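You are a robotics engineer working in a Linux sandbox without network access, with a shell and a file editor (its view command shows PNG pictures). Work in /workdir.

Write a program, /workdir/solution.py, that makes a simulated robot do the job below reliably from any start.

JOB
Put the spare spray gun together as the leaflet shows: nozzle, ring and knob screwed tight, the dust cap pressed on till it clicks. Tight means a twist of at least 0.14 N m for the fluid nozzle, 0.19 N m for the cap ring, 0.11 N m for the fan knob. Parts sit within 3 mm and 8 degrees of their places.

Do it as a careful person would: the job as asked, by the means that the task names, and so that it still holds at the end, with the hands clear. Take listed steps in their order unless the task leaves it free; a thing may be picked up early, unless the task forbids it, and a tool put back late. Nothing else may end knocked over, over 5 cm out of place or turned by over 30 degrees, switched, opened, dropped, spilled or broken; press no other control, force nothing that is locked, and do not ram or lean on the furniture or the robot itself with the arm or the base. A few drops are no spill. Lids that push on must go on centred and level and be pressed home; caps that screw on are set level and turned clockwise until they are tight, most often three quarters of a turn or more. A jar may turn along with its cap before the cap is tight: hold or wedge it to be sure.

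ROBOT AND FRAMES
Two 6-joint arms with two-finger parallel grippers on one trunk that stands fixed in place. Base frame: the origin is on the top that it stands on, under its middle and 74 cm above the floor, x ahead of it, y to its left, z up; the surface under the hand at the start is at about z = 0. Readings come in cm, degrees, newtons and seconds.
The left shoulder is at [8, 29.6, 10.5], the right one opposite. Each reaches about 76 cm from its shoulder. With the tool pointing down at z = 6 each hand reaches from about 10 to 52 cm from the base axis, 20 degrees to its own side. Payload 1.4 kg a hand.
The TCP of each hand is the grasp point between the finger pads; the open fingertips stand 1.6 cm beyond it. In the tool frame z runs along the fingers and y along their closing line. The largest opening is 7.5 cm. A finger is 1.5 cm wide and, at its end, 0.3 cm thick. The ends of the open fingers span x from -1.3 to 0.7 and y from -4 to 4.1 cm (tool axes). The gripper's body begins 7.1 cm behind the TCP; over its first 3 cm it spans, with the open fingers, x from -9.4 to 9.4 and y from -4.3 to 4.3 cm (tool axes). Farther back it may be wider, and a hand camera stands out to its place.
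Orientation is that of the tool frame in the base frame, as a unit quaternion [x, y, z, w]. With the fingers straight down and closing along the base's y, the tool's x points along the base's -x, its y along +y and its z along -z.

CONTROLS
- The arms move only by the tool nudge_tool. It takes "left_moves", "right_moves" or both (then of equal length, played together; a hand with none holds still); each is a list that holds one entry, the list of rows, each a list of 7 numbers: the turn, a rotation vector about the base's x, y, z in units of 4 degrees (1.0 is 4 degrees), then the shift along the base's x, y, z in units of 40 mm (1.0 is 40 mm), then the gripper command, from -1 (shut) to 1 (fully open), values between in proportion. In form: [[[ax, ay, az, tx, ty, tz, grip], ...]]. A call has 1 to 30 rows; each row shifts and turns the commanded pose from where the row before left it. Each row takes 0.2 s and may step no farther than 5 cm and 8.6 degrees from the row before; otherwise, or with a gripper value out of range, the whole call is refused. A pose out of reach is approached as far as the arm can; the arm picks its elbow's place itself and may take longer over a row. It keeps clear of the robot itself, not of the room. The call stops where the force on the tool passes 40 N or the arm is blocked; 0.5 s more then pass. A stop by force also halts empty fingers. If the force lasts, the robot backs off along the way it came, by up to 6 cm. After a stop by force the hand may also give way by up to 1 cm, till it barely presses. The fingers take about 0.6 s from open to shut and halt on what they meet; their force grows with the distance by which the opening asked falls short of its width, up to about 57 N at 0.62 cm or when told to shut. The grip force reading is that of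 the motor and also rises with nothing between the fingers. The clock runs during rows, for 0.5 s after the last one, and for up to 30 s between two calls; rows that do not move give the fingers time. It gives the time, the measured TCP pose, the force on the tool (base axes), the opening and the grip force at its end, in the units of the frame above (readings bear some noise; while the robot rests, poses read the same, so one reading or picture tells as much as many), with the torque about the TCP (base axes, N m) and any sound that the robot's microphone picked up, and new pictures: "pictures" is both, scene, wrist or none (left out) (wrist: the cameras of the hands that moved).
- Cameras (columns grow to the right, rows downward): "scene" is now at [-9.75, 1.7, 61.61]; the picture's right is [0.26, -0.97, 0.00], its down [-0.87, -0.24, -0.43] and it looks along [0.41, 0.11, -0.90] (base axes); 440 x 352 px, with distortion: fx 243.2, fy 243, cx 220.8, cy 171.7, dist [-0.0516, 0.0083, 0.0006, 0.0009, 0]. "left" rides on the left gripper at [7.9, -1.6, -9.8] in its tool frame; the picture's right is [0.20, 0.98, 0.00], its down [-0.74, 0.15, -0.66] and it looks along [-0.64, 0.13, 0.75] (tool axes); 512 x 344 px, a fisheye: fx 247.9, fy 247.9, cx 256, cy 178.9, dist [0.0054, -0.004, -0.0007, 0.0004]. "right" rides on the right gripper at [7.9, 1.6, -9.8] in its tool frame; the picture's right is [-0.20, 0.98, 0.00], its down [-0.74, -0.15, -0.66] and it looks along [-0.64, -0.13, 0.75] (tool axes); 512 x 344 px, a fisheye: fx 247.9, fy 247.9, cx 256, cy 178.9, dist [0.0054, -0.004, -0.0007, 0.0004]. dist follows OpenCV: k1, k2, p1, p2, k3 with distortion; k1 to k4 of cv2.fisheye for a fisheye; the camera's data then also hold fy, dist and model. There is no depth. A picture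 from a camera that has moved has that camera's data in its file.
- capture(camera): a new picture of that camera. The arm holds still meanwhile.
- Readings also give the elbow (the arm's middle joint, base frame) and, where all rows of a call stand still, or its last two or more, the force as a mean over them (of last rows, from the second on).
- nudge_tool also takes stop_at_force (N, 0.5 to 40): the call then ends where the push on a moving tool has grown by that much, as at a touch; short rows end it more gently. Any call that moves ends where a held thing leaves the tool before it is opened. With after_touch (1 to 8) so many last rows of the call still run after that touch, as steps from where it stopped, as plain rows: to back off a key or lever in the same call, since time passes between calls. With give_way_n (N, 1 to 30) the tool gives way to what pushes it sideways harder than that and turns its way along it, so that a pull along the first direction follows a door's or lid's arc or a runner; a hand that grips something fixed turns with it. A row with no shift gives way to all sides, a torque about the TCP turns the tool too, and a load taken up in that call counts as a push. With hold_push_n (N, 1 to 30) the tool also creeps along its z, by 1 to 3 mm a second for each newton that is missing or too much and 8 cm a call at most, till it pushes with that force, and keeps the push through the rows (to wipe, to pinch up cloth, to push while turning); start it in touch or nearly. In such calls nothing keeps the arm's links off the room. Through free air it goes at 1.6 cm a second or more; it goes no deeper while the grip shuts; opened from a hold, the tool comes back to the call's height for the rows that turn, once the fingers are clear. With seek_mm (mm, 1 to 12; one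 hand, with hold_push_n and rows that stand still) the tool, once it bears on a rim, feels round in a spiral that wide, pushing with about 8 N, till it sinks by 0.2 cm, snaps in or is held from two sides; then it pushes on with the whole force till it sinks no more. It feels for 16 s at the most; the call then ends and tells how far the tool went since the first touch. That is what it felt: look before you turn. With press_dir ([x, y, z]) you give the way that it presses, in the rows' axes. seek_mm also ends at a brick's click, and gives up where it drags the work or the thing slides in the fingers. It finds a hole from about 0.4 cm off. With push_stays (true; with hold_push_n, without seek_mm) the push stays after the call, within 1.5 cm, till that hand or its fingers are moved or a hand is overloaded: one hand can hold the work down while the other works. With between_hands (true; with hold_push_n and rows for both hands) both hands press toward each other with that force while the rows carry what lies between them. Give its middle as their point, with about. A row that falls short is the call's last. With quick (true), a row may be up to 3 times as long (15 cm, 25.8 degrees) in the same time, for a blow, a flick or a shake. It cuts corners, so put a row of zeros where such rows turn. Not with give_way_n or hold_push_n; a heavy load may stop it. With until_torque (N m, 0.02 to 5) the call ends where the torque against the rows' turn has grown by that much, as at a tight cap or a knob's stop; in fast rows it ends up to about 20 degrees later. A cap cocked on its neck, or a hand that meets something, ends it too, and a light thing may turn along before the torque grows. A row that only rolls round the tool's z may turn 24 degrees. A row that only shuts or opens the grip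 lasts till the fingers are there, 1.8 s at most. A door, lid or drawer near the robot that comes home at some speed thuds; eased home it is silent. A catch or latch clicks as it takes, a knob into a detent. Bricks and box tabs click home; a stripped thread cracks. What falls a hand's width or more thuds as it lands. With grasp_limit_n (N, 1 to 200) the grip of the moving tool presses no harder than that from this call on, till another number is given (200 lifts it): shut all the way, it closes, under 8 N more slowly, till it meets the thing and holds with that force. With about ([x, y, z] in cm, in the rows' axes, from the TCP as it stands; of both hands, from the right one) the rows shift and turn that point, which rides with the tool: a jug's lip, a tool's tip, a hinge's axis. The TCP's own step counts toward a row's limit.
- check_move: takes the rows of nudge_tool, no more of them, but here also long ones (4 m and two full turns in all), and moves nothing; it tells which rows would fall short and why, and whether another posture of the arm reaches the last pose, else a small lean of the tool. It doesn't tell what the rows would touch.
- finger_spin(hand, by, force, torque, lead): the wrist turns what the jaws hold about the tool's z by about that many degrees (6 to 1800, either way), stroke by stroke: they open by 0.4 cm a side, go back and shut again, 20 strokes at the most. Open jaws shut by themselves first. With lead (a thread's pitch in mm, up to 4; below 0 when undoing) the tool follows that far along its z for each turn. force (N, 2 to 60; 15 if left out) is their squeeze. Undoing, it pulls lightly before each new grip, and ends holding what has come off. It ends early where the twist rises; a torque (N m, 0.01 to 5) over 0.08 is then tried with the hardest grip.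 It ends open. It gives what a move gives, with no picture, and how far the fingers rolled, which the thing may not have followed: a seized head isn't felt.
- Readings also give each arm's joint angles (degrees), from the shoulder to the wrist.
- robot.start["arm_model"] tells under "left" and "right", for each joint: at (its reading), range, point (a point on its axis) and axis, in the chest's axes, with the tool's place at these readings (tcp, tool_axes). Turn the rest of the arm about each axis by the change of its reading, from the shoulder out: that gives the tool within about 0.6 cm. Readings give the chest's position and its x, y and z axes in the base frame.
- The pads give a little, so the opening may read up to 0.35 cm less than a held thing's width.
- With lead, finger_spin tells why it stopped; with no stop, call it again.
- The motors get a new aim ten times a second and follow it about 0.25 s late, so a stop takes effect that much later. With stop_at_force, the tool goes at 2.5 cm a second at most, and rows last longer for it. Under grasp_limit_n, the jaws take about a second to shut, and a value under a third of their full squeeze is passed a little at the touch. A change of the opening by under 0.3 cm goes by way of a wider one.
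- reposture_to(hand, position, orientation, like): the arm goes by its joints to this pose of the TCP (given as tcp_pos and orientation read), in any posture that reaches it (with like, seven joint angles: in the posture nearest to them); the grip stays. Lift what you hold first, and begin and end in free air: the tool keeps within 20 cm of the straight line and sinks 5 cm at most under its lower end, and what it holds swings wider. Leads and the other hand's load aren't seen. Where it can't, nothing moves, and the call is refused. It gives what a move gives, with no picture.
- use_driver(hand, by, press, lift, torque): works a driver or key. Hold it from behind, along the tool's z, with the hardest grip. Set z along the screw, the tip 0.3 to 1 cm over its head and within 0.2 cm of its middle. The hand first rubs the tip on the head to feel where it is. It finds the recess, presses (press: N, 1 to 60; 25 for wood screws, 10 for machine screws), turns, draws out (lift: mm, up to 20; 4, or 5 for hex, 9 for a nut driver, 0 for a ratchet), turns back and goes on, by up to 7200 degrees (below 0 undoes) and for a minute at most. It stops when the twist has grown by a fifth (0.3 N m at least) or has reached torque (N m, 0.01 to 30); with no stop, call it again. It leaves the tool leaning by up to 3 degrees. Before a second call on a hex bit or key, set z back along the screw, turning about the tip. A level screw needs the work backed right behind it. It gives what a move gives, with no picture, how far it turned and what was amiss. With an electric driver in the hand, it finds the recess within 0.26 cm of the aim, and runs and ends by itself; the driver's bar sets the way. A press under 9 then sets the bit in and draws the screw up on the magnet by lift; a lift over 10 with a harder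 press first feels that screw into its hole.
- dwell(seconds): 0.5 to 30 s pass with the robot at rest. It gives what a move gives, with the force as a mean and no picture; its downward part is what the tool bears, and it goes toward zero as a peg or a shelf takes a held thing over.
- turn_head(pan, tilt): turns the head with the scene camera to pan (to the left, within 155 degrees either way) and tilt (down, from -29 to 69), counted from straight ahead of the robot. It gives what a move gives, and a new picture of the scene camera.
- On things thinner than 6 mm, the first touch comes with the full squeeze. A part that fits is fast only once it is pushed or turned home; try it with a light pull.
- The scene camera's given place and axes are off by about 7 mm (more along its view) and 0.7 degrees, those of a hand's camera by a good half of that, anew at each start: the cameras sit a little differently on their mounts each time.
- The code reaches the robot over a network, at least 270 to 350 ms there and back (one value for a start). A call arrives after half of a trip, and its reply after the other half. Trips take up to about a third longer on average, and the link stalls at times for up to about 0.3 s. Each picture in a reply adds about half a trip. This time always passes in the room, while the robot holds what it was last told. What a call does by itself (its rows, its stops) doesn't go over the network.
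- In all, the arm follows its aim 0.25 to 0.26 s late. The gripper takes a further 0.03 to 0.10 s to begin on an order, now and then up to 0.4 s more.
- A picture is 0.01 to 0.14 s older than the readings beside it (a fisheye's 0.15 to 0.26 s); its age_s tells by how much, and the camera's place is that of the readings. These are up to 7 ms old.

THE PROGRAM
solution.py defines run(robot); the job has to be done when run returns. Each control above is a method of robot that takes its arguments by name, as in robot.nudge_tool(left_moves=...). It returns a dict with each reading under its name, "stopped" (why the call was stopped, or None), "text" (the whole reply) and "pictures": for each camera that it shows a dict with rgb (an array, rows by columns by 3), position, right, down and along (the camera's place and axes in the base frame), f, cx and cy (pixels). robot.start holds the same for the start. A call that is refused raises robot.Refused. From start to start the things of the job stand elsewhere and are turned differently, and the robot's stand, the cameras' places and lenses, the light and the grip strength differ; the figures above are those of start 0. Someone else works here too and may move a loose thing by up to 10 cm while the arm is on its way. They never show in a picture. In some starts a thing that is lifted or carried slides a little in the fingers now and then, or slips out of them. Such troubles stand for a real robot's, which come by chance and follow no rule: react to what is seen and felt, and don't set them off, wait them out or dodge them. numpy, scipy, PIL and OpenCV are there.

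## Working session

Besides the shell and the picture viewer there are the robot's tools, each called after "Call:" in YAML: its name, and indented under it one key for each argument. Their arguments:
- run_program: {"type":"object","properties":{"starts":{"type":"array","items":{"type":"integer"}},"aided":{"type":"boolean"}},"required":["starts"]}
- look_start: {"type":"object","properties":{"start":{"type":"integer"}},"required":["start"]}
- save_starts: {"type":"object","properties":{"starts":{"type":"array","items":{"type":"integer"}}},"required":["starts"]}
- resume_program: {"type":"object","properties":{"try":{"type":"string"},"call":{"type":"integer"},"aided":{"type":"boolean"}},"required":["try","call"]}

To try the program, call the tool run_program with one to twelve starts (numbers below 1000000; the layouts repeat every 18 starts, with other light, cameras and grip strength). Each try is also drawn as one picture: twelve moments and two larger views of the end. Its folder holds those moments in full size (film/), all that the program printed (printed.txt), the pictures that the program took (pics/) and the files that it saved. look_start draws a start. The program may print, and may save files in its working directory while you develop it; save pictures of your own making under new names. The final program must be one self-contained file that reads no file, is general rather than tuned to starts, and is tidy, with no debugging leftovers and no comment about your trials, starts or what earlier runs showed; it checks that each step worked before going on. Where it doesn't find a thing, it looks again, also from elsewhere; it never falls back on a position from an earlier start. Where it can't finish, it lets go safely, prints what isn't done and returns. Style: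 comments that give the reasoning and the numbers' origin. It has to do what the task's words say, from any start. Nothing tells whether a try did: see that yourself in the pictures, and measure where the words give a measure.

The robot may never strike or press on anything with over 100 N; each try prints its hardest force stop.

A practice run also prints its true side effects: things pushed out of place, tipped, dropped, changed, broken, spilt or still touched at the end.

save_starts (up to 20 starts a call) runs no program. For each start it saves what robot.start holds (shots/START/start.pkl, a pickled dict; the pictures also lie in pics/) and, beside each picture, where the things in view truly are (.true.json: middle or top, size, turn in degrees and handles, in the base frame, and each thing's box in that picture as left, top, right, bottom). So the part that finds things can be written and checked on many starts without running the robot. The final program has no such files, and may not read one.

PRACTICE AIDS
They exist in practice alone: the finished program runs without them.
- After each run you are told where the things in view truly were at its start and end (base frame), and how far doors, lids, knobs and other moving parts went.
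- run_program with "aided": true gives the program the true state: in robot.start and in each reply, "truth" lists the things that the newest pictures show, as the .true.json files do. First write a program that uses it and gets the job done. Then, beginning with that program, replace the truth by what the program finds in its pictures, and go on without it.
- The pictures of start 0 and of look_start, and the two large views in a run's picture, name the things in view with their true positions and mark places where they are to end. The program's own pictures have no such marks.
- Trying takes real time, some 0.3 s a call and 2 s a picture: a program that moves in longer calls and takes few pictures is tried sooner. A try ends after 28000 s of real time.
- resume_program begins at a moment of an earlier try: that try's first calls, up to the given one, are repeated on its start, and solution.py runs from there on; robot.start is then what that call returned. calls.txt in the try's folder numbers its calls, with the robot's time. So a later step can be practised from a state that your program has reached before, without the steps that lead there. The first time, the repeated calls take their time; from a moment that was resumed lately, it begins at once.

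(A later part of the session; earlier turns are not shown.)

```bash
cd /workdir; cat src/h_arm.py
```

```text
# ---------------------------------------------------------------- calibration

class Calibration:
    """A Kalman filter for the gun's place and for what makes each hand lie elsewhere than it is read.

    Joint offsets, a slightly tilted base and the camera's seat explain the gun's looks from all sides
    to 0.4 mm. What is left is the slack: it holds only near the posture where it was seen."""

    SPREADS = {"offset": (1.2, 1, 1, 3, 2, 2.5), "slack": (0.1, 0.05, 0.05, 0.06, 0.09, 0.09),
               "base": (0.3, 0.3, 0.2, 0.6, 0.6, 0.01), "mount": (0.4, 0.4, 0.4, 0.4, 0.4, 0.4)}

    def __init__(self):
        names = [(side, name) for side in ("left", "right") for name in self.SPREADS]
        self.index = {key: slice(3 + 6 * i, 9 + 6 * i) for i, key in enumerate(names)}
        self.spread = np.concatenate([(1, 1, 2), *(self.SPREADS[name] for _, name in names)])
        self.begin(np.eye(4))

    def begin(self, gun):
        """Forgets all but this rough pose of the gun."""
        self.x, self.P = np.zeros(len(self.spread)), np.diag(self.spread ** 2)
        self.x[:3] = *gun[:2, 3], bearing(gun[:, 0])

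    def get(self, side, name):
        return self.x[self.index[side, name]]

    def forget_slack(self, side, degrees_moved):
        keep = np.ones(len(self.x))
        keep[self.index[side, "slack"]] = 0.8 * np.exp(-degrees_moved / 8)
        self.x *= keep
        self.P = self.P * np.outer(keep, keep) + np.diag((1 - keep ** 2) * self.spread ** 2)

    def update(self, residual, noise):
        """Takes in a measurement, unless it is too unlikely. residual() must work from self.x."""
        before = self.x.copy()
        for _ in range(2):
            here, r, H = self.x.copy(), residual(), []
            for step in 1e-3 * np.eye(len(here)):
                self.x = here + step
                H.append((r - residual()) / 1e-3)
            H = np.array(H).T
            S = H @ self.P @ H.T + noise
            surprise = r + H @ (here - before)
            gain = self.P @ H.T @ np.linalg.inv(S)
            self.x = before + gain @ surprise
        if surprise @ np.linalg.solve(S, surprise) > 60:
            self.x = before
            return False
        self.P = self.P - gain @ S @ gain.T
        return True


# ---------------------------------------------------------------- one arm

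class Setback(Exception):
    """A step did not work out, and things have to be looked at again."""


OPEN = 7.5
# The arm folded up over its base, fingers ahead and about 30 cm high. One arm waits so while the other works.
FOLDED = vec(0, -25, 80, 75, 90, 0)
# Friction lets each motor rest this far (degrees) behind its aim; from back-and-forth steps.
DEAD_BAND = vec(0.22, 0.42, 0.5, 0.35, 0.3, 0.33)
# The base joint bears no weight, so its link floats in the gear's play.
PLAY = vec(0.13, 0, 0, 0, 0, 0)
# N m for a degree between aim and joint; from the force readings while pressing.
STIFFNESS = np.radians(vec(80, 80, 80, 40, 10, 10))


class Arm:
    """Moves one arm. Postures are those of the motors; poses are true ones, by the calibration."""

    def __init__(self, robot, side, room, calibration, sounds):
        self.robot, self.side, self.room, self.calibration, self.sounds = robot, side, room, calibration, sounds
        self.chain = Chain(robot.start, side)
        self.nominal_mount = nominal_mount(side)
        self.other = None
        self.part, self.held = None, None       # what the hand holds, and its pose in the tool's frame
        self.setbacks = 0                       # how many there were since it took that up
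        self.link = self.chain.at.copy()
        self.read(robot.start)
        self.aim, self.centre, self.seen_from = self.q.copy(), np.zeros(6), self.q.copy()
        self.opening = self.sent_opening = OPEN
        self.calibrated = False
        self.trail, self.barred = [FOLDED], []  # the corners of its ways so far, and postures at which it was held up

    def read(self, reply):
        def value(name):
            return reply[f"{self.side}_{name}"]
        T = pose(value("tcp_pos"), Rotation.from_quat(value("orientation")).as_matrix())
        self.q = self.chain.posture(value("joint angles"), T)
        self.link = np.clip(self.link, self.q - PLAY, self.q + PLAY)
        self.gap, self.force, self.moment = value("finger_gap"), vec(*value("ft_force")), vec(*value("moment"))
        self.listen(reply)

    def listen(self, reply):
        self.sounds.extend(re.findall("snap|click|pop", str(reply.get("heard"))))

    def hold(self, part, T):
        self.part, self.held, self.setbacks = part, inv(self.tool) @ T, 0

    # -- where things are

    def errors(self):
        """What has to be added to the joints' readings, and the motion from the arm's read base to its true one."""
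        offset, slack, base = (self.calibration.get(self.side, name) for name in ("offset", "slack", "base"))
        return offset + slack, pose(base[:3]) @ about(self.chain.base, base[3:])

    @property
    def mount(self):
        return moved(self.nominal_mount, self.calibration.get(self.side, "mount"), np.zeros(3))

    def tools(self, postures):
        offset, base = self.errors()
        return base @ self.chain.forward(postures + offset)[0]

    @property
    def tool(self):
        return self.tools(self.link)[0]

    @property
    def heading(self):
        return bearing(self.tool[:, 1]) - 90

    @property
    def camera(self):
        return self.tool @ self.mount

    def solve(self, poses, seed=None):
        """Postures for these poses, and how many degrees each keeps from the joints' ends (-99: none)."""
        offset, base = self.errors()
        q, reached = self.chain.inverse(inv(base) @ poses, seed)
        q = q - offset
        return q, np.where(reached, np.minimum(q - self.chain.low, self.chain.high - q).min(1), -99)

    def balls(self, postures, gap=None):
        """Middles and radii of balls that cover the hand, with its load, and of those that cover the arm."""
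        hand = hand_balls(self.gap if gap is None else gap, self.nominal_mount[:3, 3])
        if self.part:
            load = *apply(self.held, self.part.middle), np.hypot(self.part.radius, self.part.height / 2)
            hand = np.vstack([load, hand])
        T = self.tools(postures)
        rods = list(zip(self.chain.links(postures), (2, 6, 6, 2)))
        return ((np.einsum("nij,bj->nbi", T[:, :3, :3], hand[:, :3]) + T[:, None, :3, 3], hand[:, 3]),
                (np.concatenate([np.linspace(a, b, n, axis=1) for (a, b, _), n in rods], 1),
                 np.concatenate([np.full(n, r) for (_, _, r), n in rods])))

    def clearance(self, postures, skip=(), gap=None, touching=()):
        """How far (cm) the arm keeps from the room, from its own base and from the other, folded, arm.

        The things in skip do not count; those in touching count for all but the fingertips and the load."""
        postures = np.atleast_2d(postures)
        (hand, hand_radii), (arm, arm_radii) = self.balls(postures, gap)
        points, radii = np.concatenate([hand, arm[:, 4:]], 1), np.r_[hand_radii, arm_radii[4:]]
        n = TIP_BALLS + bool(self.part)
        best = np.minimum((self.room.distance(points[:, :n], (*skip, *touching)) - radii[:n]).min(1),
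                          (self.room.distance(points[:, n:], skip) - radii[n:]).min(1))
        for a, b, radius in self.chain.links(postures)[:2]:
            best = np.minimum(best, (rod_distance(hand, a, b) - hand_radii - radius).min(1))
        for middles, other_radii in self.other.balls(FOLDED[None], OPEN):
            apart = cdist(points.reshape(-1, 3), middles[0]).reshape(*points.shape[:2], -1)
            best = np.minimum(best, (apart - other_radii - radii[:, None]).min((1, 2)) - 1.5)
        for q in self.barred:
            best = np.minimum(best, 1.5 * np.linalg.norm((postures - q) / STRIDE, axis=1) - 2)
        return best

    # -- moving

    def play(self, aims, **options):
        """Sends the motors through these aims, a row each, after the fingers have gone to their opening.

        Tells why the robot stopped, if it did."""
        aims = [*aims] if self.opening == self.sent_opening else [self.aim, *aims]
        ends = np.vstack([self.aim, aims])
        T = self.chain.forward(ends)[0]
        # A row may shift by 5 cm and turn by 8.6 degrees.
        sizes = [max(np.linalg.norm((b - a)[:3, 3]) / 4.6, np.linalg.norm(rotvec(b @ inv(a))) / 8.1)
                 for a, b in zip(T, T[1:])]
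        aims = np.vstack([np.linspace(a, b, int(size) + 2)[1:] for a, b, size in zip(ends, ends[1:], sizes)])
        self.sent_opening = self.opening
        grip = float(np.clip(2 * self.opening / OPEN - 1, -1, 1))
        for i in range(0, len(aims), 30):
            chunk = aims[i:i + 30]
            T = self.chain.forward(np.vstack([self.aim, chunk]))[0]
            rows = [[*(rotvec(b[:3, :3] @ a[:3, :3].T) / 4).tolist(), *((b - a)[:3, 3] / 4).tolist(), grip]
                    for a, b in zip(T, T[1:])]
            motor = self.q
            for aim in chunk - self.centre:
                motor = np.clip(motor, aim - DEAD_BAND, aim + DEAD_BAND)
                self.link = np.clip(self.link, motor - PLAY, motor + PLAY)
            reply = self.robot.nudge_tool(**{f"{self.side}_moves": [rows]}, **options)
            self.read(reply)
            # A row that falls short ends the call as a stop does, and the next rows count from where the hand is.
            stopped = "fell short" if "out of reach" in reply["text"] else reply["stopped"]
            self.aim = self.q + self.centre if stopped else chunk[-1].copy()
            if stopped:
                if "fell short" in stopped or "blocked" in stopped:
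                    self.barred.append(self.q)
                return stopped
        return None

    def learn_centre(self, before, gain):
        """After a move through free air: a motor that turned rests at the trailing end of its dead band."""
        behind, turned = self.aim - self.q, self.q - before
        self.centre = np.clip(self.centre, behind - DEAD_BAND, behind + DEAD_BAND)
        self.centre += gain * (np.abs(turned) > 0.12) * (behind - np.sign(turned) * DEAD_BAND - self.centre)

    @property
    def lead(self):
        """Where each aim stands in its dead band, from -1 to 1."""
        return (self.aim - self.centre - self.link) / (DEAD_BAND + PLAY)

    def aims_for(self, postures):
        """Aims that take the links through these postures, leading each by its friction and play."""
        lead, aims = self.lead, []
        for q, step in zip(postures, np.diff(np.vstack([self.link, postures]), axis=0)):
            lead = np.clip(lead + step / 0.05, -1, 1)
            aims.append(q + self.centre + lead * (DEAD_BAND + PLAY))
        return np.clip(aims + aims[-1:], self.chain.low + 0.1, self.chain.high - 0.1)

    def follow(self, postures, free=True):
        """Goes through these postures; free says that nothing touches the hand at their end."""
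        before = np.vstack([self.q, postures])[max(len(postures) - 2, 0)]
        stopped = self.play(self.aims_for(postures))
        if stopped:
            raise Setback(f"the {self.side} arm {stopped}")
        if free:
            self.learn_centre(before, 0.6 if len(postures) > 1 else 0.9)

    def travel(self, goal, margin=2.5):
        """Goes to a posture by a free way, if need be with less than the margin (cm)."""
        for margin in (margin, 1.2):
            way = route(self.clearance, self.q, goal, self.trail[-40:], self.chain.low, self.chain.high, margin)
            if way is not None:
                break
        else:
            raise Setback(f"the {self.side} arm found no free way")
        self.trail.extend(way[1:])
        legs = [between(a, b, 1.25) for a, b in zip(way, way[1:])]
        # Short steps at each corner keep the lagging arm from cutting it.
        self.follow(np.vstack([np.vstack([leg[:-1], 0.75 * leg[-1] + 0.25 * np.vstack([a, leg])[-2], leg[-1]])
                               for a, leg in zip(way, legs)]))

    def postures(self, poses, seed):
        """Postures that take the tool through these poses.

        Where a joint would pass its end, it stays there, and the hand keeps its place but leans a little."""
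        offset, base = self.errors()
        low, high = self.chain.low + 0.7, self.chain.high - 0.7
        postures = []
        for T in poses:
            (seed,), (room,) = self.solve(T, seed)
            if room < -12:
                raise Setback(f"a pose is out of the {self.side} arm's reach")
            q = np.clip(seed, low, high)
            for _ in range(3 if room < 0.7 else 0):
                (error,), (J,) = self.chain.miss((inv(base) @ T)[None], q + offset, 0.02)
                q = np.clip(q + np.linalg.pinv(J * (q > low) * (q < high)) @ error, low, high)
            postures.append(q)
        return np.array(postures)

    def go(self, goal, margin=2.0):
        self.travel(self.postures([goal], None)[0], margin)

    def glide(self, goal, step=1.0, free=True):
        """Takes the tool straight to a pose, in rows of so many cm (or four times as many degrees)."""
        here = self.tool
        shift, spin = goal[:3, 3] - here[:3, 3], rotvec(goal[:3, :3] @ here[:3, :3].T)
        n = int(max(np.linalg.norm(shift), np.linalg.norm(spin) / 4) / step) + 1
        self.follow(self.postures([pose(here[:3, 3] + t * shift, turn(t * spin) @ here[:3, :3])
                                   for t in np.linspace(0, 1, n + 1)[1:]], self.q), free)
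        if free and np.linalg.norm((goal - self.tool)[:3, 3]) > 1.5:
            raise Setback(f"something holds the {self.side} hand back")

    @property
    def point(self):
        """What has to be placed exactly, in the tool's frame: the load's underside, or the fingertips."""
        return self.held[:3, 3] if self.part else Z * 1.3

    def jacobian(self):
        """That point's shift (cm) and the tool's turn (degrees) for a degree of each joint."""
        (T,), (J,) = self.chain.jacobian(self.link + self.errors()[0])
        return np.vstack([J[:3] + np.radians(np.cross(J[3:].T, T[:3, :3] @ self.point)).T, J[3:]])

    def settle(self, goal, within=(0.06, 0.06, 0.12), tries=5):
        """Corrects the pose till the readings put the point within so many cm of its goal.

        A joint that goes on the way it went lands within about 0.05 degrees, one that turns back within 0.18.
        So each step moves those joints only that promise the least error."""
        weight = vec(*(0.06 / np.asarray(within)), 0.05, 0.05, 0.04)
        for _ in range(tries):
            error = np.r_[apply(goal, self.point) - apply(self.tool, self.point), rotvec(goal @ inv(self.tool))]
            if np.all(np.abs(error) < (*within, 2, 2, 2)):
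                break
            J, best = self.jacobian() * weight[:, None], (np.inf, None)
            for chosen in np.ndindex((2,) * 6):
                step = np.linalg.pinv(J * chosen) @ (error * weight) * chosen
                doubt = np.where(step * self.lead > 0.5 * np.abs(step), 0.05, 0.18) * chosen
                cost = ((J @ step - error * weight) ** 2).sum() + ((J * doubt) ** 2).sum()
                best = min(best, (cost, step), key=lambda option: option[0])
            if not best[1].any():
                break
            step = best[1] + 0.05 * np.sign(best[1]) * (np.abs(best[1]) < 0.05)
            self.follow([np.clip(self.link + step, self.chain.low + 0.7, self.chain.high - 0.7)])
        if np.linalg.norm(apply(goal, self.point) - apply(self.tool, self.point)) > 0.6:
            raise Setback(f"something holds the {self.side} hand off its goal")

    def give(self, force):
        """How far (degrees) the aims have to lie beyond the joints for the point to push with this force (N)."""
        return np.degrees(self.jacobian()[:3].T @ force) / 100 / STIFFNESS

    def relax(self):
        """Takes the aims back to where the arm is, so that it no longer pushes."""
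        self.play([self.q + self.centre])

    def set_fingers(self, opening, **options):
        self.opening = opening
        self.play([self.aim], **options)

    def picture(self):
        if np.any(self.q != self.seen_from):
            self.calibration.forget_slack(self.side, np.linalg.norm(self.q - self.seen_from))
        self.seen_from = self.q.copy()
        reply = self.robot.capture(camera=self.side)
        self.listen(reply)
        return Picture(reply["pictures"][self.side])
```

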